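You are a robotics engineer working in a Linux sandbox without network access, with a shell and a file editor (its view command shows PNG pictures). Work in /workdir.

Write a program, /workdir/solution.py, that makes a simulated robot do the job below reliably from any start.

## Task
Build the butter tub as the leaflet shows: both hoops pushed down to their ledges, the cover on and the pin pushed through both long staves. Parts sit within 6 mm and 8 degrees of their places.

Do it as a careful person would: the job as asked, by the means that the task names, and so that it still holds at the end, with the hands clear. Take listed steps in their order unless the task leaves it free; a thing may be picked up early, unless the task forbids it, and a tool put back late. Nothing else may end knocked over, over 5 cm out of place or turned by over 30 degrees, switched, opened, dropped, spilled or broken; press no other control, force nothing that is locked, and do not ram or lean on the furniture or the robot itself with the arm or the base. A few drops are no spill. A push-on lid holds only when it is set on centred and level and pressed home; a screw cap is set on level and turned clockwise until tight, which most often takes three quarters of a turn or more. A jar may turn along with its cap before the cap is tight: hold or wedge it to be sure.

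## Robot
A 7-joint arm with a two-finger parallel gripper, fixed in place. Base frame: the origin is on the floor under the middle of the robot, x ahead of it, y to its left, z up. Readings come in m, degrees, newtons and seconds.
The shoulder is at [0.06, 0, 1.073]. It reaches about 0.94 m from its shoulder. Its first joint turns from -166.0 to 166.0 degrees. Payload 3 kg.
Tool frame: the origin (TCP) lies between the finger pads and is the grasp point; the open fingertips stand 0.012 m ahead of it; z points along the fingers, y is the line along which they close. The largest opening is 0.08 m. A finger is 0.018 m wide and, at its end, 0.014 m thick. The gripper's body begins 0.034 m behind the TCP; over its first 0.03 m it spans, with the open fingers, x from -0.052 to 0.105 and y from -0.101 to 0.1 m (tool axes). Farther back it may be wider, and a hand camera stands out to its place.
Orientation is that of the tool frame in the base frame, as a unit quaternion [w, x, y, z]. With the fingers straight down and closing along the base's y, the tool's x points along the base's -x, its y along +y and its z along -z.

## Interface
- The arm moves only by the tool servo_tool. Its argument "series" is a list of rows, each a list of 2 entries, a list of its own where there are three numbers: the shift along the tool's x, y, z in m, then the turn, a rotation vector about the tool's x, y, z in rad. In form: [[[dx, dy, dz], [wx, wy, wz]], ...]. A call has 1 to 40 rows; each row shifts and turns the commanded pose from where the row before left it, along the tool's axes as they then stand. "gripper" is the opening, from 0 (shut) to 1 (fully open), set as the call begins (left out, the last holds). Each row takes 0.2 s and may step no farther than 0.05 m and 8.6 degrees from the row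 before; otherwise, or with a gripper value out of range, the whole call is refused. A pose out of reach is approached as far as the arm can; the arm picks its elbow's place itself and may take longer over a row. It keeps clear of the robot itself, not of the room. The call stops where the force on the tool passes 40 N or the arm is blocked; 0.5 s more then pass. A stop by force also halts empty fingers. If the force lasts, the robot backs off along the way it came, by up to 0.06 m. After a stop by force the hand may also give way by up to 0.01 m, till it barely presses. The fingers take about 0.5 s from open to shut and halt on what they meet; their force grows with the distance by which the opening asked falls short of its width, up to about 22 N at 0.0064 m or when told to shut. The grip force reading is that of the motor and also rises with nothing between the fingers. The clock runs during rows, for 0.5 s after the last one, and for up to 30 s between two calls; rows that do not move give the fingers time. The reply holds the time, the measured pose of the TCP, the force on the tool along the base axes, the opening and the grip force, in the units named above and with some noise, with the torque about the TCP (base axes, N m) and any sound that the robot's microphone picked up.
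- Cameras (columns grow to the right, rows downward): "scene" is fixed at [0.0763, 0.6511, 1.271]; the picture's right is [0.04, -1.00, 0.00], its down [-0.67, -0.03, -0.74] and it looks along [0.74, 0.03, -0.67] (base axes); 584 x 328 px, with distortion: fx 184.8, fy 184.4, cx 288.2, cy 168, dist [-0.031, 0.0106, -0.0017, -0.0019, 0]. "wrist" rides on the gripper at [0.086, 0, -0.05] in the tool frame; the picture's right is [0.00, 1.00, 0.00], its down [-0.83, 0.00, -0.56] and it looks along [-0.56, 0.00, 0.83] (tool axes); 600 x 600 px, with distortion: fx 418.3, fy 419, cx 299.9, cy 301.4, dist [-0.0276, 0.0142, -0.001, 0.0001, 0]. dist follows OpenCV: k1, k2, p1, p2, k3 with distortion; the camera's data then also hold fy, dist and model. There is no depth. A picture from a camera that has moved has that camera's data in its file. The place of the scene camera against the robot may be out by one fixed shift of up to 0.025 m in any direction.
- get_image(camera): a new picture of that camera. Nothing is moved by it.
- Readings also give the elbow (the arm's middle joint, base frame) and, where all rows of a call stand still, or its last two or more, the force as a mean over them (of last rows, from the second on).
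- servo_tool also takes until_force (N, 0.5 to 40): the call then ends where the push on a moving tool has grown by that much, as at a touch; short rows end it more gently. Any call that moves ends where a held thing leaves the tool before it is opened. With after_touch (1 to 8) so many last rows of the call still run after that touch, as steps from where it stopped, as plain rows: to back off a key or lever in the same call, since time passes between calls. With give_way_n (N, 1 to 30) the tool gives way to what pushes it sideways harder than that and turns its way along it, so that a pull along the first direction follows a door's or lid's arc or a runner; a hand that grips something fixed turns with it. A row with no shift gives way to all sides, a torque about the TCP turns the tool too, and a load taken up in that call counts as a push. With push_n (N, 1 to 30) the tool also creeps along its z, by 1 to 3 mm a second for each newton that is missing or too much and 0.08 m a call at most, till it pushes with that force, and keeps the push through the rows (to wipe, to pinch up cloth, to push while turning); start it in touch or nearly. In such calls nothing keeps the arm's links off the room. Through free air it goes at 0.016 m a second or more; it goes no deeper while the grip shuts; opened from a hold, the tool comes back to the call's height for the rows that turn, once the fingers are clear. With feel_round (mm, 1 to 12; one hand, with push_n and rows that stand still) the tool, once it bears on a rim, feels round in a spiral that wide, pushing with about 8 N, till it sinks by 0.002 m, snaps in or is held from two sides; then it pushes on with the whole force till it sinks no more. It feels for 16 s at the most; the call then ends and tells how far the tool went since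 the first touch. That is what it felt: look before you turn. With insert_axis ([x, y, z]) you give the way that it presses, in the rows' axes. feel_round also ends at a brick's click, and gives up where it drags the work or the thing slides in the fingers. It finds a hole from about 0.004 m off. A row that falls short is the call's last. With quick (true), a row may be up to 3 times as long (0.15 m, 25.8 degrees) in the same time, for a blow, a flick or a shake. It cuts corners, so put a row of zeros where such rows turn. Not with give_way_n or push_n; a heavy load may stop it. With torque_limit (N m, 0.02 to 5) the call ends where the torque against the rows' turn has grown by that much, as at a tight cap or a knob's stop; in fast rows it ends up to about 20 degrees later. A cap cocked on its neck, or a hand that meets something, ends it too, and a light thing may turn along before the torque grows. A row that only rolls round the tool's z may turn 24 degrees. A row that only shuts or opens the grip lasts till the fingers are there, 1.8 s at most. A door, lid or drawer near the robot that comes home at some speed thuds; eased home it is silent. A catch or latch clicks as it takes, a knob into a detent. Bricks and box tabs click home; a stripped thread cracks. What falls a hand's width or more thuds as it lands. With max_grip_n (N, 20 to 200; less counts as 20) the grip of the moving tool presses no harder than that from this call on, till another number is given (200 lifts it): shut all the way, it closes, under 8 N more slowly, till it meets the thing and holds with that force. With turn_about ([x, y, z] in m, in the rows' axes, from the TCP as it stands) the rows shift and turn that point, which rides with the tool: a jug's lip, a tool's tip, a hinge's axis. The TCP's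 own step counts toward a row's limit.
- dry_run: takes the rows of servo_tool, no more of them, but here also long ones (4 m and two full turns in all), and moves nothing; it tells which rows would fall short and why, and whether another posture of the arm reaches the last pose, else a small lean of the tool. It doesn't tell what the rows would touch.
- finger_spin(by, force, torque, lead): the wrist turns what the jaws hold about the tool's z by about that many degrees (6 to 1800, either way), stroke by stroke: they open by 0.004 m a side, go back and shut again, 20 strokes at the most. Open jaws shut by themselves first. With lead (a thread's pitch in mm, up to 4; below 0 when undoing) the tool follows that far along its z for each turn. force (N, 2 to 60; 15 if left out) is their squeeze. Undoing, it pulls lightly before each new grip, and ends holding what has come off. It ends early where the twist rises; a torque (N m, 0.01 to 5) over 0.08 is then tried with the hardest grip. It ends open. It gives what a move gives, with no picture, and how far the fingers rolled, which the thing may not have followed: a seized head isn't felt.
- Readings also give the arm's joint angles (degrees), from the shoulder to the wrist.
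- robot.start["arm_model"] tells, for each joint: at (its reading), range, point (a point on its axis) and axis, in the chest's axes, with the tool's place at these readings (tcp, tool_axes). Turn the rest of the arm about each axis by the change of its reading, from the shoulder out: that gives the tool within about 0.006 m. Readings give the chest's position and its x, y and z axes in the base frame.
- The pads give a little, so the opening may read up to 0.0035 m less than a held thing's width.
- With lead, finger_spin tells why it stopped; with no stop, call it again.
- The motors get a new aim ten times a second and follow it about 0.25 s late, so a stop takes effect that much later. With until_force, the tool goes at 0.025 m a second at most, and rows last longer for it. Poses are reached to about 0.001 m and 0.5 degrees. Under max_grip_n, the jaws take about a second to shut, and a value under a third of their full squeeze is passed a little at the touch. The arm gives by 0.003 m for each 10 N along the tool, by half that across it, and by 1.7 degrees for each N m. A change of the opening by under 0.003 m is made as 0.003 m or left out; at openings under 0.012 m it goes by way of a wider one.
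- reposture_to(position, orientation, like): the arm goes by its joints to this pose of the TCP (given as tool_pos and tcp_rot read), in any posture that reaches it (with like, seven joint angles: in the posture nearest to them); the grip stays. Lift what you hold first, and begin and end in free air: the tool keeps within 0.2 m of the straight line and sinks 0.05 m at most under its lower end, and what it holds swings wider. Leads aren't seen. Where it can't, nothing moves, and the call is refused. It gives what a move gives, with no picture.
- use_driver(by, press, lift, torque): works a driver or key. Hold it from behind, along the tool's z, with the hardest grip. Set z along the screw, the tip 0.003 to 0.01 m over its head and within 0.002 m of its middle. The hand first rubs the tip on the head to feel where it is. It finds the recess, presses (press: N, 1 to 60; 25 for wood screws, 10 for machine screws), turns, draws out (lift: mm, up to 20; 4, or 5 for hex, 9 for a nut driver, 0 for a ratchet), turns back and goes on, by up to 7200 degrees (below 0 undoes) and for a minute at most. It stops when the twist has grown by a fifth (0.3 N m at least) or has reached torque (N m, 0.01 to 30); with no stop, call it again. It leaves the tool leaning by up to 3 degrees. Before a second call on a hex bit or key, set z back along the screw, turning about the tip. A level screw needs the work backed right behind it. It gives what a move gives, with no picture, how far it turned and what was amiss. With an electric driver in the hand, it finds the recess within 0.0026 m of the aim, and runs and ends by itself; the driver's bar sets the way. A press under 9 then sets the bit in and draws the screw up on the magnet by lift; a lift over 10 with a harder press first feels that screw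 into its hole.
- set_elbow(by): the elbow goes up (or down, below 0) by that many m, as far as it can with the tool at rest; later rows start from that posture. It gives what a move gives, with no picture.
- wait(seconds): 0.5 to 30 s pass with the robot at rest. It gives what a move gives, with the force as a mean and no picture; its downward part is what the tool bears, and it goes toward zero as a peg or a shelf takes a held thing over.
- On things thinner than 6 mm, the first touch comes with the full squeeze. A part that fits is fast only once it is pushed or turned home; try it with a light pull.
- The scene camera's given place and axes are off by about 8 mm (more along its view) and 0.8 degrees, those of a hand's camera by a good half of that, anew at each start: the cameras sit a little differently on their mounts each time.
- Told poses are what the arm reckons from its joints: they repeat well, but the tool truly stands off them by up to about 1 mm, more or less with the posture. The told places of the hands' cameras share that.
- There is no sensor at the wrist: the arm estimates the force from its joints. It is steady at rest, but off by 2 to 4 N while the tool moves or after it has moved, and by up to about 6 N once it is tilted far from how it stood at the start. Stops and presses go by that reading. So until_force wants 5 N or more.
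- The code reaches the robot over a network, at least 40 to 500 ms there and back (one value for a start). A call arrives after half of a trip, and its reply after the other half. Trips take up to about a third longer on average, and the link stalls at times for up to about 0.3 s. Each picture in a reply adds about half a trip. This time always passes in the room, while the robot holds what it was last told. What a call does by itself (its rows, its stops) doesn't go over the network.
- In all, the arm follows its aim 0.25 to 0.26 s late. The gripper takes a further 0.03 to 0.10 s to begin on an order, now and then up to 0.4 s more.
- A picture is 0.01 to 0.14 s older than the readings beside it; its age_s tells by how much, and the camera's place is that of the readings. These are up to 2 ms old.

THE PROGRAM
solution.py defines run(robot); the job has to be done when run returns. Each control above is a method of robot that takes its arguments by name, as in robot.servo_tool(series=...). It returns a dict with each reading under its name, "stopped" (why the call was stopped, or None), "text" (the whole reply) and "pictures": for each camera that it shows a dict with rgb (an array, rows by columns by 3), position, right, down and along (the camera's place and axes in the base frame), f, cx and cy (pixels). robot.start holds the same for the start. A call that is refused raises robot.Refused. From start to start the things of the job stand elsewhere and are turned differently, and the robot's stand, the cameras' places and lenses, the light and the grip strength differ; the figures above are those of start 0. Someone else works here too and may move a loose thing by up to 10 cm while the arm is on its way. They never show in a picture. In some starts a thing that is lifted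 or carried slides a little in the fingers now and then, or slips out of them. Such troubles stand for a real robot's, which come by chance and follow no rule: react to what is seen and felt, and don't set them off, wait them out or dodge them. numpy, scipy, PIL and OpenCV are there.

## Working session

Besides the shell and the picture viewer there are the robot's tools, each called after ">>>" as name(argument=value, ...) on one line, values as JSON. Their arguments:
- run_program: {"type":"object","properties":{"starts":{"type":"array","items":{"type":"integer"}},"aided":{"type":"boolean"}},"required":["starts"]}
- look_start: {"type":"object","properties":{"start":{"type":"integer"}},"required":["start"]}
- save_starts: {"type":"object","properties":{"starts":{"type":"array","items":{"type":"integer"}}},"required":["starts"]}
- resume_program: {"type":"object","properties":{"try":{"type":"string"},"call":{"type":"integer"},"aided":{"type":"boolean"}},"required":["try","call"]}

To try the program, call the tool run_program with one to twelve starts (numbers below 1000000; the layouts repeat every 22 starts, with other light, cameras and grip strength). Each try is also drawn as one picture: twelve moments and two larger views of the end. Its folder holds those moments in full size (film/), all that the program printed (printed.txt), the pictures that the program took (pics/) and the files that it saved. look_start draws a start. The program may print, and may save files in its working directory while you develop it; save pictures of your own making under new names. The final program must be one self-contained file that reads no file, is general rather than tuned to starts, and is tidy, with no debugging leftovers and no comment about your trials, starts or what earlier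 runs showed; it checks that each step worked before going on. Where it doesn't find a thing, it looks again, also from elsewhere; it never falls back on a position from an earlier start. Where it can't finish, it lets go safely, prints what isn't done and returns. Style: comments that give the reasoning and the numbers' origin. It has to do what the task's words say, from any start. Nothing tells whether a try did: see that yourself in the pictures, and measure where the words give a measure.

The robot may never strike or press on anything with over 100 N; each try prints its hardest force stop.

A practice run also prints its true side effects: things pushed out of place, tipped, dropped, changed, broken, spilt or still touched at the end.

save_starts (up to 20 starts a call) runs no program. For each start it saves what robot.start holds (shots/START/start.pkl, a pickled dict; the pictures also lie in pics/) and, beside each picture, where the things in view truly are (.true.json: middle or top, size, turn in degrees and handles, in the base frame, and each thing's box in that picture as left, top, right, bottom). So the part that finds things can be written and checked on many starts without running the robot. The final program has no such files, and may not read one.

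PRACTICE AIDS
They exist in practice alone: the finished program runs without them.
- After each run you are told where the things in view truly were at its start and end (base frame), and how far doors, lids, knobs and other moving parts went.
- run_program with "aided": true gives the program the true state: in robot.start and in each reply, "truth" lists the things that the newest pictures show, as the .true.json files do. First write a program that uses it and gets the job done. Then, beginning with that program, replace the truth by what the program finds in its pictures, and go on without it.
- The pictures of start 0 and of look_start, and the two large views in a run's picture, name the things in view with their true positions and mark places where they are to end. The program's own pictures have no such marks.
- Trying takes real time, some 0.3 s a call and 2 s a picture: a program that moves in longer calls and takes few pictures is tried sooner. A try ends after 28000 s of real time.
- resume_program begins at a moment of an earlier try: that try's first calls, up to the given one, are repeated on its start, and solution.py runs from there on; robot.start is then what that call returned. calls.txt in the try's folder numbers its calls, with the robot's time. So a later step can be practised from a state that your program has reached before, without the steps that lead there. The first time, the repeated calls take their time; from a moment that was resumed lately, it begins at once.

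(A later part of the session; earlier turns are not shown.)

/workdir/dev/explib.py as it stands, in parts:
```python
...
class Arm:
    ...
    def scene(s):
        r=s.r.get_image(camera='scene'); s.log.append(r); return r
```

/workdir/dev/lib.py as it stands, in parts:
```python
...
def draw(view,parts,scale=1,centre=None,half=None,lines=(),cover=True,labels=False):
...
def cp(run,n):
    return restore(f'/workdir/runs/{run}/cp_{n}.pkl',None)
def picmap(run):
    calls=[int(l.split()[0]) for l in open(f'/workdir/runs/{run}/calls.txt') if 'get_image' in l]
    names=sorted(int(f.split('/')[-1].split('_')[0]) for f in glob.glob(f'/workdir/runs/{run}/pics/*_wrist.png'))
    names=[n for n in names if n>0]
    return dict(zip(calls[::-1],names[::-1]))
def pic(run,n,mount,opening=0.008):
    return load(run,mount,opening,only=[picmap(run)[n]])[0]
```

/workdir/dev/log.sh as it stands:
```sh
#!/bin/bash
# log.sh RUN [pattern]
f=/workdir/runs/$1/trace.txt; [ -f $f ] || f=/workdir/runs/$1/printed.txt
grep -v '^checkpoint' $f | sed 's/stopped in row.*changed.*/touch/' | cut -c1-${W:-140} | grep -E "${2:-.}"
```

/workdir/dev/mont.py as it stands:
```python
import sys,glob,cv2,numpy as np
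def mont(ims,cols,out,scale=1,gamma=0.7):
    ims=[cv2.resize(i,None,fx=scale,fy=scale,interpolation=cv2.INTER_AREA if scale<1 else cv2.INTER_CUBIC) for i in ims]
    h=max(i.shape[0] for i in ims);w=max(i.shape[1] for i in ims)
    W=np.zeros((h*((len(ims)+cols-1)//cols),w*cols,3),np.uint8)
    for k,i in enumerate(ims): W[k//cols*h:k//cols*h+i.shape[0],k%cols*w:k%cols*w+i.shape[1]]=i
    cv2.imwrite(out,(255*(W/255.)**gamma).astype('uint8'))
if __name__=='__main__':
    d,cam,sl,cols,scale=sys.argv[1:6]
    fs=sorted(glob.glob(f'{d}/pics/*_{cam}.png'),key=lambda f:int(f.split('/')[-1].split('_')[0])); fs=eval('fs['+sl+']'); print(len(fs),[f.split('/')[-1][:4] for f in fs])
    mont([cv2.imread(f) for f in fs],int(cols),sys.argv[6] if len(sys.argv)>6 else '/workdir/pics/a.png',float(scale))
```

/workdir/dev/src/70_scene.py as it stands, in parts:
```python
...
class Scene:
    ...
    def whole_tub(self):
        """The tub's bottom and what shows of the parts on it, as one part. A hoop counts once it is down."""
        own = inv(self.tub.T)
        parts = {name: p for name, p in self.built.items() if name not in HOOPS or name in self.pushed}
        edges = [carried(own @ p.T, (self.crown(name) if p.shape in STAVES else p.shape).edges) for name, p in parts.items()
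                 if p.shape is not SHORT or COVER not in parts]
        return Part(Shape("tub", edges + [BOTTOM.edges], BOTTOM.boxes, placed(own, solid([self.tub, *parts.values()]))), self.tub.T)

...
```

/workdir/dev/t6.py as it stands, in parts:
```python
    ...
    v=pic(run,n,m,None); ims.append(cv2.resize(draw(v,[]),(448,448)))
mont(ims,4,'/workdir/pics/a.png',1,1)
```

```bash
cd /workdir/dev; ls /workdir/runs/035_start11/cp_* /workdir/runs/035_start8/cp_* | tr '\n' ' '; W=200 ./log.sh 035_start8 | awk '$1>=1015 || $1 ~ /\[/' | tail -75; cat devkit.py
```

```text
/workdir/runs/035_start11/cp_114.pkl /workdir/runs/035_start11/cp_147.pkl /workdir/runs/035_start11/cp_184.pkl /workdir/runs/035_start11/cp_221.pkl /workdir/runs/035_start11/cp_245.pkl /workdir/runs/035_start11/cp_280.pkl /workdir/runs/035_start11/cp_307.pkl /workdir/runs/035_start11/cp_342.pkl /workdir/runs/035_start11/cp_368.pkl /workdir/runs/035_start11/cp_406.pkl /workdir/runs/035_start11/cp_432.pkl /workdir/runs/035_start11/cp_471.pkl /workdir/runs/035_start11/cp_498.pkl /workdir/runs/035_start11/cp_531.pkl /workdir/runs/035_start11/cp_556.pkl /workdir/runs/035_start11/cp_591.pkl /workdir/runs/035_start11/cp_617.pkl /workdir/runs/035_start11/cp_645.pkl /workdir/runs/035_start11/cp_677.pkl /workdir/runs/035_start11/cp_720.pkl /workdir/runs/035_start11/cp_760.pkl /workdir/runs/035_start11/cp_799.pkl /workdir/runs/035_start11/cp_832.pkl /workdir/runs/035_start11/cp_889.pkl /workdir/runs/035_start11/cp_90.pkl /workdir/runs/035_start11/cp_988.pkl /workdir/runs/035_start8/cp_1021.pkl /workdir/runs/035_start8/cp_104.pkl /workdir/runs/035_start8/cp_1094.pkl /workdir/runs/035_start8/cp_1160.pkl /workdir/runs/035_start8/cp_129.pkl /workdir/runs/035_start8/cp_157.pkl /workdir/runs/035_start8/cp_185.pkl /workdir/runs/035_start8/cp_225.pkl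 /workdir/runs/035_start8/cp_253.pkl /workdir/runs/035_start8/cp_307.pkl /workdir/runs/035_start8/cp_334.pkl /workdir/runs/035_start8/cp_369.pkl /workdir/runs/035_start8/cp_400.pkl /workdir/runs/035_start8/cp_436.pkl /workdir/runs/035_start8/cp_471.pkl /workdir/runs/035_start8/cp_505.pkl /workdir/runs/035_start8/cp_541.pkl /workdir/runs/035_start8/cp_582.pkl /workdir/runs/035_start8/cp_616.pkl /workdir/runs/035_start8/cp_643.pkl /workdir/runs/035_start8/cp_677.pkl /workdir/runs/035_start8/cp_703.pkl /workdir/runs/035_start8/cp_735.pkl /workdir/runs/035_start8/cp_759.pkl /workdir/runs/035_start8/cp_78.pkl /workdir/runs/035_start8/cp_797.pkl /workdir/runs/035_start8/cp_819.pkl /workdir/runs/035_start8/cp_842.pkl /workdir/runs/035_start8/cp_876.pkl /workdir/runs/035_start8/cp_917.pkl /workdir/runs/035_start8/cp_949.pkl /workdir/runs/035_start8/cp_988.pkl    held s0.54   [1042 t1661 c104] in hand gap 15.7 True [ 0.2 -0.2 -0.3] [-0.1 -0.  -0.1]
   tub True s0.24 [-0.5 -0.2  0. ] [-0.  0. -0.]
   feel short 1.9 F [0.2 0.1 4.2] None
   held s0.51   [1045 t1665 c104] in hand gap 15.7 True [2.  0.1 0.7] [-0.1 -4.1 -0.5]
   tub False s0.20 [0. 0. 0.] [0. 0. 0.]
   feel short 1.8 F [ 0.2  0.2 -0.9] None
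  [1046 t1668 c104] ENTER FAILED
   held s0.54   [1049 t1670 c105] in hand gap 15.7 True [ 0.2 -0.3 -0.2] [ 0.1 -0.1  0.3]
   tub True s0.28 [-0.2  0.3  0. ] [-0. -0.  0.]
   feel short 6.4 F [-0.4  0.6  0.5] touch
  [1051 t1675 c105] ENTER FAILED
   held s0.53   [1053 t1676 c106] in hand gap 15.7 True [ 0.1 -0.1  0.2] [-0.2 -0.2 -0.1]
   tub True s0.27 [-0.1 -0.2  0. ] [-0. -0.  0.]
   feel short 3.2 F [ 0.6  0.5 -0.1] touch
  [1055 t1682 c106] ENTER FAILED
   held s0.49   [1057 t1682 c106] in hand gap 15.7 True [ 1.6  0.3 -0.1] [ 0.3 -3.7 -0.1]
   held s0.45   [1060 t1685 c107] in hand gap 15.7 True [-0.1 -0.4  0.3] [0.  0.  0.1]
   tub True s0.24 [0.2 0.2 0. ] [-0. -0.  0.]
   feel short 1.7 F [0.3 1.4 3.3] None
   held s0.51   [1063 t1690 c107] in hand gap 15.7 True [-2.4  0.3 -0.1] [0.1 5.4 0. ]
   tub True s0.24 [ 0.4 -0.3 -0. ] [-0.  0.  0.]
   feel short 1.9 F [-0.2  0.5 -1.2] None
  [1064 t1692 c107] ENTER FAILED
   held s0.53   [1067 t1694 c108] in hand gap 15.7 True [ 0.   0.3 -0. ] [0.  0.1 0.1]
   tub True s0.24 [-0. -0. -0.] [-0.  0. -0.]
   feel short 2.3 F [-0.2  0.4  0.7] touch
   held s0.54   [1070 t1699 c109] in hand gap 15.7 True [ 1.8 -0.2  0.1] [-0.2 -3.9 -0. ]
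   tub True s0.27 [-0.   0.5  0. ] [-0. -0. -0.]
   feel short 8.2 F [-0.3  0.9  1.1] touch
   held s0.57   [1073 t1705 c109] in hand gap 15.7 True [-0.3 -0.3 -0.3] [-0.2  0.  -0. ]
   tub False s0.22 [0. 0. 0.] [0. 0. 0.]
   feel short 1.8 F [-0.2  0.4 -1.5] None
  [1074 t1710 c109] ENTER FAILED
   held s0.53   [1077 t1712 c110] in hand gap 15.7 True [-0.2  0.1 -0. ] [ 0.   0.  -0.1]
   tub True s0.24 [ 0.  -0.2 -0. ] [-0. -0. -0.]
   feel short 2.5 F [-0.9  0.  -0.2] touch
   held s0.57   [1080 t1716 c110] in hand gap 15.7 True [ 1.4 -0.1 -0.1] [-0.1 -3.6 -0.2]
   tub True s0.38 [0.2 0.6 0. ] [-0.  0. -0.]
   feel short 8.1 F [0.3 0.4 1.4] touch
   held s0.40   [1083 t1722 c110] in hand gap 15.7 True [-0.4  0.1 -0. ] [-0.4  0.6  0.4]
   tub True s0.24 [ 0.2 -0.6 -0. ] [ 0. -0. -0.]
   tub True s0.38 [-0.5  0.5  0. ] [-0.   0.  -1.1]
   tub True s0.50 [-0. -0. -0.] [0.  0.  0.1]
  TUB doubt [] 0:0.58(-2.0,0.6) 1:0.56(-0.6,-0.4) 2:0.62(-1.9,-0.4) 3:0.65(-2.3,-0.5) 4:0.57(-2.8,-0.5) 5:0.53(-1.7,0.3) 6:0.60(-1.2,-0.3) 7:0.59(-2.2,-0.4) 8:0.31(-1.5,3.0) 9:0.54(-2.3,0.7)
   update cover True s0.54 3 [ 0.2  0.1 -0.9] [ 0.4 -0.8  0.8]
   tub True s0.37 [-0.4 -0.1  0. ] [-0.  -0.  -0.2]
   tub True s0.45 [-0.2  0.   0. ] [-0.  0.  0.]
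  TUB doubt [] 0:0.52(-2.2,0.5) 1:0.56(-0.6,-0.4) 2:0.62(-1.9,-0.4) 3:0.65(-2.3,-0.5) 4:0.57(-2.8,-0.5) 5:0.42(-1.0,0.2) 6:0.60(-1.2,-0.3) 7:0.59(-2.2,-0.4) 8:0.31(-1.5,3.0) 9:0.54(-2.3,0.7)
[1103 t1751 c112] MOVE pin (175,-151,6) up [-1.   -0.02  0.05] -> pin (6,1,164) c0.6
   update pin True s0.86 2 [-2.5  1.3  0.2] [0.3 0.4 2.5]
  take w20 at [ -6.   0. 162.] way [ 0.97  0.   -0.26] down -0.98 
   glance [-0.  -0.1 -0. ]
   held s0.68   [1123 t1780 c113] in hand gap 18.6 True [1.3 1.3 0.2] [ 0.4 -0.1 -0. ]
   held s0.71   [1128 t1788 c113] in hand gap 18.6 True [-1.   0.1  0.8] [-0.1  0.4 -0. ]
   tub True s0.45 [0. 0. 0.] [0. 0. 0.]
   held s0.72   [1131 t1791 c113] in hand gap 18.6 True [-0.5 -0.1 -0.5] [0. 0. 0.]
   tub True s0.45 [0. 0. 0.] [0. 0. 0.]
   held s0.70   [1134 t1794 c113] in hand gap 18.6 True [-0.4 -0.2  0.5] [0.  0.2 0. ]
   tub True s0.45 [0. 0. 0.] [0. 0. 0.]
   held s0.70   [1137 t1799 c113] in hand gap 18.6 True [ 0.4  0.3 -0. ] [-0.  -0.2  0. ]
   tub True s0.54 [0.2 1.  0. ] [-0. -0. -0.]
   held s0.71   [1140 t1804 c113] in hand gap 18.6 True [ 0.2  0.  -0.5] [-0. -0.  0.]
   tub True s0.31 [0.  0.4 0. ] [0. 0. 0.]
   held s0.72   [1143 t1807 c113] in hand gap 18.6 True [-0.4 -0.4  0.4] [-0.   0.1 -0. ]
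   tub True s0.29 [-0.  -0.3 -0. ] [-0. -0.  0.]
   held s0.72   [1146 t1810 c113] in hand gap 18.6 True [ 0.8 -0.   0.1] [-0.  -0.1  0. ]
   tub True s0.34 [-0.1  0.1  0. ] [-0. -0.  0.]
   held s0.82   [1149 t1813 c113] in hand gap 18.6 True [ 0.7 -0.1  0.2] [-0.1 -0.4  0. ]
   tub True s0.36 [ 0.2  0.  -0. ] [-0. -0.  0.]
   tub True s0.43 [-0.6 -0.9 -0. ] [-0.  -0.   0.1]
   tub True s0.47 [-0.  0. -0.] [-0. -0.  0.]
  TUB doubt [] 0:0.68(-2.6,0.8) 1:0.56(-0.6,-0.4) 2:0.62(-1.9,-0.4) 3:0.65(-2.3,-0.5) 4:0.57(-2.8,-0.5) 5:0.47(-2.1,-0.1) 6:0.60(-1.2,-0.3) 7:0.59(-2.2,-0.4) 8:0.31(-1.5,3.0) 9:0.54(-2.3,0.7)
   update cover True s0.51 3 [ 0.1  0.1 -0. ] [ 0.2 -0.1 -0.4]
   update pin True s0.67 3 [ 2.1  0.5 -0.3] [0.1 0.5 0.8]
The tub is built.
# ---- development only
import io, os, pickle, time, json
np.set_printoptions(precision=4, suppress=True, linewidth=170)
SH = {s.name: s for s in (SHORT, LONG, LIGHT_HOOP, DARK_HOOP, COVER, PIN, BOTTOM, BOARD)}


Mount = Calibration


class Counted:
    def __init__(self, robot, n=0):
        self.r, self.n, self.start, self.Refused, self.last, self.truth = robot, n, robot.start, robot.Refused, robot.start, {}

    def __getattr__(self, name):
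        f = getattr(self.r, name)

        def g(**kw):
            out = f(**kw)
            self.n += 1
            if name == 'get_image': open('q.txt', 'a').write(json.dumps([self.n, self.last['joint angles'], self.last['finger_gap']]) + '\n')
            if name == 'get_image' and out.get('truth'):
                self.truth[self.n] = out['truth']; open('truth.txt', 'a').write(json.dumps([self.n, out['truth']]) + '\n')
            self.last = out if 'clock' in out else self.last
            return out
        return g


class Saver(pickle.Pickler):
    def persistent_id(self, o):
        if isinstance(o, Shape) and o.name in SH: return ('shape', o.name)
        if isinstance(o, Counted): return ('robot', '')
        if isinstance(o, View): return ('view', '')
        if isinstance(o, type) and o.__name__ in globals() and globals()[o.__name__] is o and o.__module__ == Shape.__module__: return ('class', o.__name__)


def checkpoint(obj, robot, name=''):
    with open(f'cp_{robot.n}.pkl', 'wb') as f:
        Saver(f, 2).dump(obj)
    print('checkpoint', robot.n, name, 't=%.0f' % robot.last['clock'], 'cpu=%.0f' % time.process_time())


def restore(path, robot):
    class Loader(pickle.Unpickler):
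        def persistent_load(self, k):
            return {'shape': lambda: SH[k[1]], 'robot': lambda: robot, 'view': lambda: None, 'class': lambda: globals()[k[1]]}[k[0]]()
    job = Loader(open(path, 'rb')).load()
    for k, v in (('phantoms', []), ('rounds', 0), ('misses', [])): job.scene.__dict__.setdefault(k, v)
    for p in job.scene.parts():
        for k, v in (('doubts', 0), ('slides', [])): p.__dict__.setdefault(k, v)
    if 'mount' in job.arm.__dict__:
        job.arm.calibration = c = job.arm.__dict__.pop('mount'); c.mount, c.joints = c.offset, np.zeros(7); job.arm.error = np.eye(4)
    return job


def describe(scene, p):
    T = inv(scene.board.T) @ p.T
    return f"{p.shape.name} s{p.score:.2f} at {(apply(T, p.shape.middle) * 1e3).round(1)} base {p.middle.round(4)} tilt {np.degrees(np.arccos(np.clip(T[2, 2], -1, 1))):.1f} x.up {T[2, 0]:.2f}"


def err(arm, T):
    return f"err {((arm.T[:3, 3] - T[:3, 3]) * 1e3).round(2)} {(to_rotvec(arm.T[:3, :3] @ T[:3, :3].T) / DEG).round(2)} F {arm.force.round(1)} gap {arm.opening * 1e3:.1f} {arm.stopped}"


def trace(robot):
    """Log the main steps without any debugging in the program proper."""
    def t(): return '[%d t%.0f c%.0f]' % (robot.n, robot.last['clock'], time.process_time())
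    def loc(scene, T, shape):
        m = apply(inv(scene.board.T) @ T, shape.middle) * 1e3
        return '(%.0f,%.0f,%.0f)' % tuple(m)
    def dT(A, B):
        D = inv(A) @ B
        return f"{(D[:3, 3] * 1e3).round(1)} {(to_rotvec(D[:3, :3]) / DEG).round(1)}"
    def wrap(cls, name, before=None, after=None):
        f = getattr(cls, name)
        def g(self, *a, **k):
            ctx = before(self, *a, **k) if before else None
            out = f(self, *a, **k)
            if after: after(self, ctx, out, *a, **k)
            return out
        setattr(cls, name, g)
    def b_make(job, move, goals):
        pl = move.plan[1].place if move.plan else None
        print(t(), 'MOVE', move.part.shape.name, loc(job.scene, move.part.T, move.part.shape), 'up', move.part.T[2, :3].round(2), '->', 'slide %.0f' % (to_rotvec(move.motions[-1, :3, :3])[2] / DEG) if pl is None else getattr(pl.name, 'name', pl.name), loc(job.scene, move.end, move.part.shape), 'c%.1f' % total_cost(move.plan))
    wrap(Job, 'make', b_make)
    wrap(Hand, 'take', lambda h, p, hold, v: print('  take w%.0f' % (hold.width * 1e3), 'at', (hold.grasp[:3, 3] * 1e3).round(0), 'way', hold.grasp[:3, 2].round(2), 'down %.2f' % (hold.T @ hold.grasp)[2, 2], 'shallow' * int(hold.shallow)))
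    wrap(Arm, 'feel', None, lambda a, c, out, *g, **k: (a.stopped or out > 1.5e-3) and print('   feel short %.1f F' % (out * 1e3), a.force.round(1), str(a.stopped)[:50]))
    wrap(Hand, 'glance', None, lambda h, c, out, p, v: print('   glance', (apply(out, p.middle) - p.middle).round(4) * 1e3))
    wrap(Hand, 'measure', lambda h: h.grip, lambda h, c, out: print('   ' + t(), 'in hand gap %.1f' % (h.arm.opening * 1e3), bool(out), dT(c, h.grip)))
    wrap(Scene, 'update', lambda s, p, *a: p.T, lambda s, c, out, p, v, *a: (not out or p not in s.built.values() or p.shape not in STAVES or np.any(np.greater(apart(c, p.T), (0.002, 0.025)))) and print('   update', p.shape.name, out, 's%.2f' % p.score, len(v), dT(c, p.T)))
    wrap(Scene, 'refit_tub', lambda s, *a: s.tub.T, lambda s, c, out, *a: print('   tub', out, 's%.2f' % s.tub.score, dT(c, s.tub.T)))
    wrap(Scene, 'refit_board', lambda s, *a: s.board.T, lambda s, c, out, *a: c is not s.board.T and print('   BOARD moved', dT(c, s.board.T)))
    wrap(Scene, 'recalibrate', None, lambda s, c, out, v: print('CAL', (s.arm.calibration.mount[:3, 3] * 1e3).round(1), (to_rotvec(s.arm.calibration.mount[:3, :3]) / DEG).round(2), (s.arm.calibration.joints / DEG).round(2), s.tub.T[:3, 3], 's%.2f %.2f' % (rate(s.tub, v).score, rate(s.board, v).score)))
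    wrap(Scene, 'search', None, lambda s, c, out, v: print(t(), 'SEARCH', len(v), 'missing', {k.name: s.missing(k) for k in KIT if s.missing(k)}, 'strays', len(s.strays), versus(s, len(v))))
    def versus(s, n):
        T = {(x['name'], tuple(np.round(x['centre'], 2))): x for k in sorted(robot.truth)[-n:] for x in robot.truth[k] if 'board' not in x['name'] and 'leaflet' not in x['name']}
        P = s.parts(s.board, s.leaflet)
        def same(x, p): return p.shape.name.split()[-1] in x['name'] and (p.shape not in STAVES + HOOPS or p.shape.name == x['name']) and norm(p.middle - x['centre']) < 0.006
        return 'UNSEEN %s' % [(x['name'], (apply(inv(s.board.T), x['centre']) * 1e3).round().tolist(), x['tilt']) for x in T.values() if not any(same(x, p) for p in P)] + ' UNTRUE %s' % [describe(s, p) for p in P if T and n > 12 and not any(same(x, p) for x in T.values())]
    def tops(s):
        return ' '.join('%d:%.2f(%.1f,%.1f)' % (k, p.score, *(apply(inv(groove_place(s, k).T) @ p.T, p.shape.height * UP)[:2] * 1e3)) for k, p in sorted((k, p) for k, p in s.built.items() if p.shape in STAVES))
    wrap(Scene, 'review_tub', None, lambda s, c, out, *a: print('  TUB doubt', out, tops(s)))
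    wrap(Hand, 'push_hoop', None, lambda h, c, out, shape, sides: print('  ' + t(), 'PUSH', shape.name, sides[0], None if out is None else round(out * 1e3, 1)))
    wrap(Hand, 'enter', None, lambda h, c, out, *a: out or print('  ' + t(), 'ENTER FAILED'))
    saved = [0]
    def save(j, c, out):
        if saved[0] != robot.n: checkpoint(j, robot)
        saved[0] = robot.n
    wrap(Job, 'recover', None, save)
    wrap(Hand, 'straighten', lambda h, p, pl: print('  STRAIGHTEN', pl.name, dT(pl.T, p.T)))
    wrap(Arm, 'call', None, lambda a, c, out, ctl, aim, **k: a.stopped and 'changed b' not in str(a.stopped) and print('  ' + t(), 'STOP', ctl, a.force.round(1), a.stopped))
    count = [0]
    @contextmanager
    def rep():
        try: yield
        except Trouble as e:
            print(t(), 'Trouble:', e); count[0] += 1
        except Exception:
            import traceback; print(t(), 'BUG', traceback.format_exc())
    globals()['reported'] = rep
    best = [99, 0]; left = Job.steps_left
    def steps_left(job):
        out = left(job); still = len(out) - len(job.scene.built)
        if still < best[0]: best[:] = still, count[0]
        if count[0] - best[1] > 6: print('GIVING UP (dev)'); return [(w, lambda: None) for w, _ in out]
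        return out
    Job.steps_left = steps_left
    g = globals(); hp = g['held_pose']
    def held(*a):
        out = hp(*a); print('   held s%.2f' % (out.score if out else 0), end=''); return out
    g['held_pose'] = held
```

```bash
cd /workdir/dev; cat > t4.py <<'EOF'
from lib import *
ims=[]
for run,c0,cs in (('035_start8',1021,(1042,1045,1080)),('035_start11',889,(951,953))):
    job=cp(run,c0); m=picmap(run)
    for c in cs:
        if c not in m: c=min(m,key=lambda k:abs(k-c))
        v=pic(run,c,job.arm.calibration,None)
        im=draw(v,[job.scene.whole_tub()],cover=False); cv2.putText(im,f'{run} {c}',(5,25),0,0.8,(0,0,255),2)
        ims.append(im)
mont(ims,3,'/workdir/pics/a.png',1,1)
EOF
python t4.py; cat src/40_vision.py
```

```text
# ------------------------------------------------------------------ pictures, and fitting outlines to them


class Calibration:
    """How far the hand camera truly sits from its told place, in its own axes, and the joints from their readings."""

    def __init__(self):
        self.mount, self.joints = np.eye(4), np.zeros(7)

    def arm_error(self, q):
        """The motion from the tool's told pose to its true one."""
        return tool_pose(q + self.joints) @ inv(tool_pose(q))


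class View:
    """A picture with its lens distortion taken out, and the camera's pose."""

    def __init__(self, picture, calibration, q, opening=None):
        rgb = np.asarray(picture["rgb"])
        self.size = np.array(rgb.shape[1::-1])
        self.f = np.array([picture["f"], picture.get("fy", picture["f"])])
        self.centre = np.array([picture["cx"], picture["cy"]])
        K = np.array([[self.f[0], 0, self.centre[0]], [0, self.f[1], self.centre[1]], [0, 0, 1]])
        self.rgb = cv2.undistort(rgb, K, np.array(picture.get("dist", np.zeros(5)), float))
        frame = np.column_stack([picture[k] for k in ("right", "down", "along")])
        self.told = pose(Rotation.from_matrix(frame).as_matrix(), picture["position"])
        self.calibration, self.q = calibration, q
        self.mount = self.true = None
        self.free = np.zeros(rgb.shape[:2], np.uint8)
        self.free[5:-5, 5:-5] = 1
        if opening is not None:
            self.uncovered(self.free, placed(self.T @ inv(CAMERA @ calibration.mount), grown(fingers(opening), 3 * MM)))
        # Brightness and two colour differences: wood on wood may differ in colour alone.
        mix = np.float32([[0.3, 0.55, 0.15], [1, -1, 0], [0, -1, 1]])
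        self.colour = cv2.transform(cv2.GaussianBlur(self.rgb.astype(np.float32), (0, 0), 0.7), mix)

    @cached_property
    def gradient(self):
        """The colour gradient's size, and its direction as the cosine and sine of the doubled angle."""
        gx, gy = (cv2.Sobel(self.colour, -1, dx, 1 - dx, scale=1 / 8) for dx in (1, 0))
        xx, yy, xy = (cv2.GaussianBlur(dot(a, b), (0, 0), 0.6) for a, b in ((gx, gx), (gy, gy), (gx, gy)))
        size = np.hypot(xx - yy, 2 * xy) + 1e-6
        return np.sqrt(size), (xx - yy) / size, 2 * xy / size

    @cached_property
    def grain(self):
        """The gradient that noise and wood grain give; most of a picture has no edge."""
        return float(np.median(self.gradient[0][::5, ::5])) + 0.15

    @cached_property
    def edges(self):
        """Thinned edges, smeared by a pixel, with their doubled angles: clutter sums to 0 along an outline."""
        size, c, s = self.gradient
        across = np.dstack([np.sqrt(np.abs(1 + c) / 2), np.copysign(np.sqrt(np.abs(1 - c) / 2), s)])
        grid = np.dstack(np.meshgrid(*(np.arange(n, dtype=np.float32) for n in self.size)))
        ridge = (size >= self.sample(grid + across, size)) & (size > self.sample(grid - across, size))
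        strength = ridge * np.clip(size / self.grain / 2.5 - 0.5, 0, 1) * self.free
        return np.dstack([cv2.GaussianBlur(np.dstack([strength * c, strength * s]), (0, 0), 1.1) * 2.5, self.free])

    @cached_property
    def dullness(self):
        """High where the picture is dark and grey. A shadow darkens the wood but leaves its hue."""
        red, _, blue = cv2.split(np.log(cv2.GaussianBlur(self.rgb.astype(np.float32), (0, 0), 1) + 4))
        return blue - 2 * red

    def broad_edges(self, without=NO_BOXES):
        """The edges smeared more widely, for rough poses, less those that the given boxes cover."""
        free = self.uncovered(self.free.copy(), without)
        return np.dstack([cv2.GaussianBlur(self.edges[..., :2] * free[..., None], (0, 0), 1.6) * 1.55, free])

    @cached_property
    def segments(self):
        """The straight edges of 14 pixels or more, as pairs of pixels."""
        grey = np.clip(self.colour[..., 0] * 1.6 / self.grain, 0, None)
        grey = np.where(grey < 170, grey, 170 + 85 * np.tanh((grey - 170) / 120)).astype(np.uint8)
        found = cv2.createLineSegmentDetector(cv2.LSD_REFINE_STD, 1.0).detect(grey)[0]
        ends = np.zeros((0, 2, 2)) if found is None else found.reshape(-1, 2, 2).astype(float)
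        return ends[(norm(ends[:, 1] - ends[:, 0], axis=1) > 14) & (self.lookup(self.free, ends.mean(1)) > 0)]

    def evidence(self, points, along, field=None):
        """About 1 where the picture has an edge through the point in that direction, and whether it shows it."""
        lens = np.array([[self.f[0], 0, self.centre[0]], [0, self.f[1], self.centre[1]], [0, 0, 1]])
        M = (lens @ self.T[:3, :3].T).astype(np.float32)
        size = points.shape[:-1]
        x, y, w = M @ points.reshape(-1, 3).T.astype(np.float32, copy=False) - np.float32(M @ self.eye)[:, None]
        dx, dy, dw = M @ np.broadcast_to(along, points.shape).reshape(-1, 3).T.astype(np.float32, copy=False)
        w = 1 / np.maximum(w, 1e-3)
        x, y = x * w, y * w
        dx, dy = dx - x * dw, dy - y * dw
        cell = (np.clip(y + 0.5, 0, self.size[1] - 1.0, dtype=np.float32).astype(np.int32) * int(self.size[0])
                + np.clip(x + 0.5, 0, self.size[0] - 1.0, dtype=np.float32).astype(np.int32))
        c, s, free = (self.edges if field is None else field).reshape(-1, 3).take(cell, 0).T
        xx, yy = dx * dx, dy * dy
        return ((c * (yy - xx) - 2 * s * dx * dy) / (xx + yy + 1e-6)).reshape(size), free.reshape(size)

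    @property
    def T(self):
        """The camera's true pose; it is reckoned anew after each calibration."""
        if self.mount is not self.calibration.mount:
            self.mount = self.calibration.mount
            self.true = self.calibration.arm_error(self.q) @ self.told @ self.mount
        return self.true

    @property
    def eye(self):
        return self.T[:3, 3]

    def uncovered(self, mask, boxes):
        """Clear in the mask what these boxes cover."""
        for tips in corners(boxes):
            if self.local(tips)[:, 2].min() > 0.005:
                cv2.fillConvexPoly(mask, cv2.convexHull(self.pixels(tips).astype(np.int32)), 0)
        return mask

    def local(self, points):
        T = self.T
        return (points - T[:3, 3]) @ T[:3, :3]

    def pixels(self, points):
        X = self.local(points)
        return X[..., :2] / np.maximum(X[..., 2:], 1e-3) * self.f + self.centre

    def rays(self, pixels):
        flat = (pixels - self.centre) / self.f
        return np.concatenate([flat, np.ones_like(flat[..., :1])], -1) @ self.T[:3, :3].T

    def lookup(self, image, pixels):
        """The image's values at the nearest pixels; beyond the picture, those at its border."""
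        u = np.clip(pixels + 0.5, 0, self.size - 1).astype(int)
        return image[u[..., 1], u[..., 0]]

    def shows(self, points):
        return self.lookup(self.free, self.pixels(points)) > 0

    def sample(self, pixels, image=None):
        """Interpolated values on a grid of pixels (rows, columns, 2)."""
        return cv2.remap(self.colour if image is None else image, pixels.astype(np.float32), None,
                         cv2.INTER_LINEAR, borderMode=cv2.BORDER_REPLICATE)


def seen(part, view, cover=NO_BOXES):
    """The indices of the part's edge points that the view should show."""
    shape, eye = part.shape, apply(inv(part.T), view.eye)
    facing = dot(shape.normals, (eye - shape.points)[:, None]) > 0
    i = np.flatnonzero((facing[:, 0] != facing[:, 1]) | (facing[:, 0] & shape.crease))
    i = i[view.shows(apply(part.T, shape.points[i]))]
    i = i[~hidden(eye, shape.points[i], shape.core)]
    return i[~hidden(view.eye, apply(part.T, shape.points[i]), cover)]


def search(view, points, along, reach):
    """Look across each edge point for an edge within reach pixels.

    Gives the normal, how far along it the edge lies, how clear it is (0 to 1) and the pixels per m of edge.
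    """
    u = view.pixels(points)
    t = (view.pixels(points + 0.1 * MM * along) - u) / (0.1 * MM)
    scale = norm(t, axis=1) + 1e-9
    t = t / scale[:, None]
    n = t[:, ::-1] * [-1, 1]
    s = np.arange(-reach - 1, reach + 1.01, 0.5)
    line = (u[:, None] + s[:, None] * n[:, None]).astype(np.float32)
    profile = sum(view.sample(line + np.float32(k * t[:, None])) for k in (-2, 0, 2))
    step = profile[:, 2:] - profile[:, :-2]
    step = np.sqrt(dot(step, step)) / (3 * view.grain)
    s, middle = s[2:-2], step[:, 1:-1]
    merit = ((middle > step[:, 2:]) & (middle >= step[:, :-2])) * np.log1p(middle ** 2 / 4) * np.exp(-1.4 * (s / reach) ** 2)
    rows, k = np.arange(len(u)), merit.argmax(1)
    before, peak, after = (step[rows, k + d] for d in range(3))
    offset = s[k] + 0.25 * (before - after) / np.minimum(before - 2 * peak + after, -1e-6)
    clear = np.clip(peak / 2.5 - 0.5, 0, 1) * (merit[rows, k] > 0)
    return n, np.where(clear > 0, offset, 0), clear, scale


def pull(view, points, n):
    """How many pixels each point's image moves along n for each m that the point moves, in the base frame."""
    X = view.local(points)
    g = n * view.f / X[:, 2:]
    return np.c_[g, -dot(g, X[:, :2]) / X[:, 2]] @ view.T[:3, :3].T


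def nudged(T, about, step):
    """A pose shifted by step[:3] and turned by step[3:] about a point."""
    R = from_rotvec(step[3:])
    return pose(R, about - R @ about + step[:3]) @ T


def robust_step(J, offset, weight, stiffness, spread):
    """Least squares for J step = offset, in which edges that miss by more than spread pixels count less."""
    step, H = np.zeros(J.shape[1]), np.diag(stiffness)
    for widen in (2, 1.4, 1, 1):
        w = weight / (1 + ((J @ step - offset) / (widen * spread)) ** 2) ** 2
        H = (J.T * w) @ J + np.diag(stiffness)
        step = np.linalg.solve(H, (J.T * w) @ offset)
    return step, H


# Weak springs that keep a fit from drifting where the pictures say nothing: 1 pixel for 2 mm or 2 degrees.
LOOSE = 1 / np.array([2 * MM] * 3 + [2 * DEG] * 3) ** 2
LEVEL = LOOSE * [1, 1, 1, 1e8, 1e8, 1]
STANDING = LOOSE * [1, 1, 1e8, 1, 1, 1]
SLIDING = LOOSE * [1, 1, 1e8, 1e8, 1e8, 1]


def matches(part, view, cover, reach):
    i = seen(part, view, cover)
    if not len(i):
        return None
    points = apply(part.T, part.shape.points[i])
    n, offset, clear, scale = search(view, points, part.shape.along[i] @ part.T[:3, :3].T, reach)
    return i, points, n, offset, clear, scale * part.shape.length[i]


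def near_boxes(part, views, boxes):
    """Those of the boxes that could stand between the part and one of the views."""
    if not len(boxes):
        return boxes
    way = np.concatenate([np.linspace(part.middle, view.eye, 8) for view in views])
    return boxes[point_gaps(way, boxes).min(0) < part.shape.size + 0.03]


def fit(part, views, cover=NO_BOXES, reaches=(5, 3, 2, 2), stiffness=LOOSE):
    """Move the part till its edges lie on those of the pictures."""
    for reach in reaches:
        rows, middle = [], part.middle
        for view in views:
            found = matches(part, view, cover, reach)
            if found:
                _, points, n, offset, clear, pixels = found
                g = pull(view, points, n)
                rows.append(np.c_[g, np.cross(points - middle, g), offset, clear * np.minimum(pixels / 6, 1.5)])
        if rows:
            rows = np.concatenate(rows)
            step, _ = robust_step(rows[:, :6], rows[:, 6], rows[:, 7], stiffness, max(0.7, reach / 3))
            part.T = nudged(part.T, middle, step)
    return part


def pin_scores(poses, views, cover):
    """How much duller than its surroundings the pin would be at these poses, from 0 to 1.

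    Both sides of the shaft, both sides of the head and the ends are scored apart, so that no mere line passes.
    """
    heights = np.r_[np.linspace(14, 136, 8), 150, 158, 166]
    radii = np.where(heights < 145, 5, 9.9)
    # Pairs of points within and without the outline, as height and distance from the axis.
    pairs = np.array([[(z, side * (r - 2.2)), (z, side * (r + 3.5))] for side in (-1, 1) for z, r in zip(heights, radii)]
                     + [[(4, 0), (-5, 0)], [(168, 0), (179, 0)], [(149, 8), (138, 9.5)], [(149, -8), (138, -9.5)]]) * MM
    regions = np.repeat(np.eye(5), (8, 3, 8, 3, 4), 0)
    along = poses[:, None, None, :3, 2]
    spine = poses[:, None, None, :3, 3] + pairs[..., :1] * along
    found = total = 0
    for view in views:
        points = spine + pairs[..., 1:] * unit(np.cross(along, view.eye - spine))
        tones = view.sample(view.pixels(points).reshape(len(poses), -1, 2), view.dullness)
        shown = view.shows(points).all(2) & ~hidden(view.eye, points[:, :, 0].reshape(-1, 3), cover).reshape(len(poses), -1)
        found, total = found + np.tanh((tones[:, ::2] - tones[:, 1::2]) / 0.5) * shown, total + shown + 0.1
    shares = found @ regions / (total @ regions)
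    return 0.5 * shares.mean(1) + 0.5 * shares.min(1)


def rate(part, views, cover=NO_BOXES):
    """Set the part's score, the share of its visible edges that the pictures bear out, and its gain.

    Shown is the length of those edges. The gain is the length of edge found less half the length missed, in pixels. It serves to
    compare rival poses, so edges that run together in a picture count once.
    """
    found = total = 0.0
    for view in views:
        match = matches(part, view, cover, 2)
        if match:
            _, points, n, offset, clear, pixels = match
            u = view.pixels(points).astype(np.float32)
            n, half = n.astype(np.float32), pixels.astype(np.float32) / 2
            t = n[:, ::-1] * np.float32([-1, 1])
            across, along = (np.abs(d @ u.T - dot(d, u)[:, None]) for d in (n, t))
            overlap = np.clip(half + half[:, None] - along, 0, 2 * np.minimum(half, half[:, None]))
            crowd = (overlap * np.clip(2 - across / 1.2, 0, 1) * (np.abs(n @ n.T) > 0.9)).sum(1)
            weight = pixels * pixels / np.maximum(crowd, 1e-6)
            found += (weight * clear * np.exp(-0.5 * (offset / 0.6) ** 2)).sum()
            total += weight.sum()
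    if part.shape is PIN:       # its own shadow may blur its edges, so its tone counts too
        found = max(found, 0.6 * (found + total * pin_scores(part.T[None], views, cover)[0]))
    part.score, part.gain, part.shown = found / (total + 30), found - 0.5 * (total - found), total
    return part


def likeliest_fit(fits, before):
    """Of two fits that are about as good, the one nearer to the part's pose before is the likelier."""
    def merit(part):
        moved = norm(part.middle - apply(before, part.shape.middle))
        return part.gain - 0.02 * part.shown * min(moved / (2 * MM), 2)

    return max(fits, key=merit, default=None)


def calibrate(calibration, parts, sightings):
    """Fit the errors of the camera's mount and of the joints along with the poses of level parts seen from many sides.

    A sighting is the part's index, a view, and the part as fitted to that view alone.
    """
    marks = []
    for k, view, own in sightings:
        found = matches(own, view, NO_BOXES, 2)
        if found:
            i, points, n, offset, clear, _ = found
            marks.append((k, view, i, n, dot(view.pixels(points), n) + offset, clear))
    # The mount is off by about 4 mm and 0.5 degrees, a joint by 0.1: that weighs as a quarter pixel at a dozen points.
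    scale = 0.25 / np.repeat([4 * MM, 0.5 * DEG, 0.1 * DEG], (3, 3, 7))
    stiffness = np.r_[np.tile(LEVEL, len(parts)), LOOSE, np.full(7, LOOSE[-1])] / 100
    for spread in (20, 5, 1.5, 0.7):
        errors = np.r_[calibration.mount[:3, 3], to_rotvec(calibration.mount[:3, :3]), calibration.joints]
        rows = [np.c_[np.zeros((13, 6 * len(parts))), np.diag(scale), -scale * errors, np.full(13, 12)]]
        for k, view, i, n, mark, clear in marks:
            points = apply(parts[k].T, parts[k].shape.points[i])
            g = pull(view, points, n)
            own, (spin, pivots) = g @ view.T[:3, :3], joint_axes(view.q)
            by_parts = np.zeros((len(g), 6 * len(parts)))
            by_parts[:, 6 * k:6 * k + 6] = np.c_[g, np.cross(points - parts[k].middle, g)]
            by_arm = -np.c_[own, np.cross(view.local(points), own), dot(np.cross(spin, points[:, None] - pivots), g[:, None])]
            rows.append(np.c_[by_parts, by_arm, mark - dot(view.pixels(points), n), clear])
        rows = np.concatenate(rows)
        step, _ = robust_step(rows[:, :-2], rows[:, -2], rows[:, -1], stiffness, spread)
        for k, part in enumerate(parts):
            part.T = nudged(part.T, part.middle, step[6 * k:6 * k + 6])
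        calibration.mount = calibration.mount @ pose(from_rotvec(step[-10:-7]), step[-13:-10])
        calibration.joints = calibration.joints + step[-7:]
```

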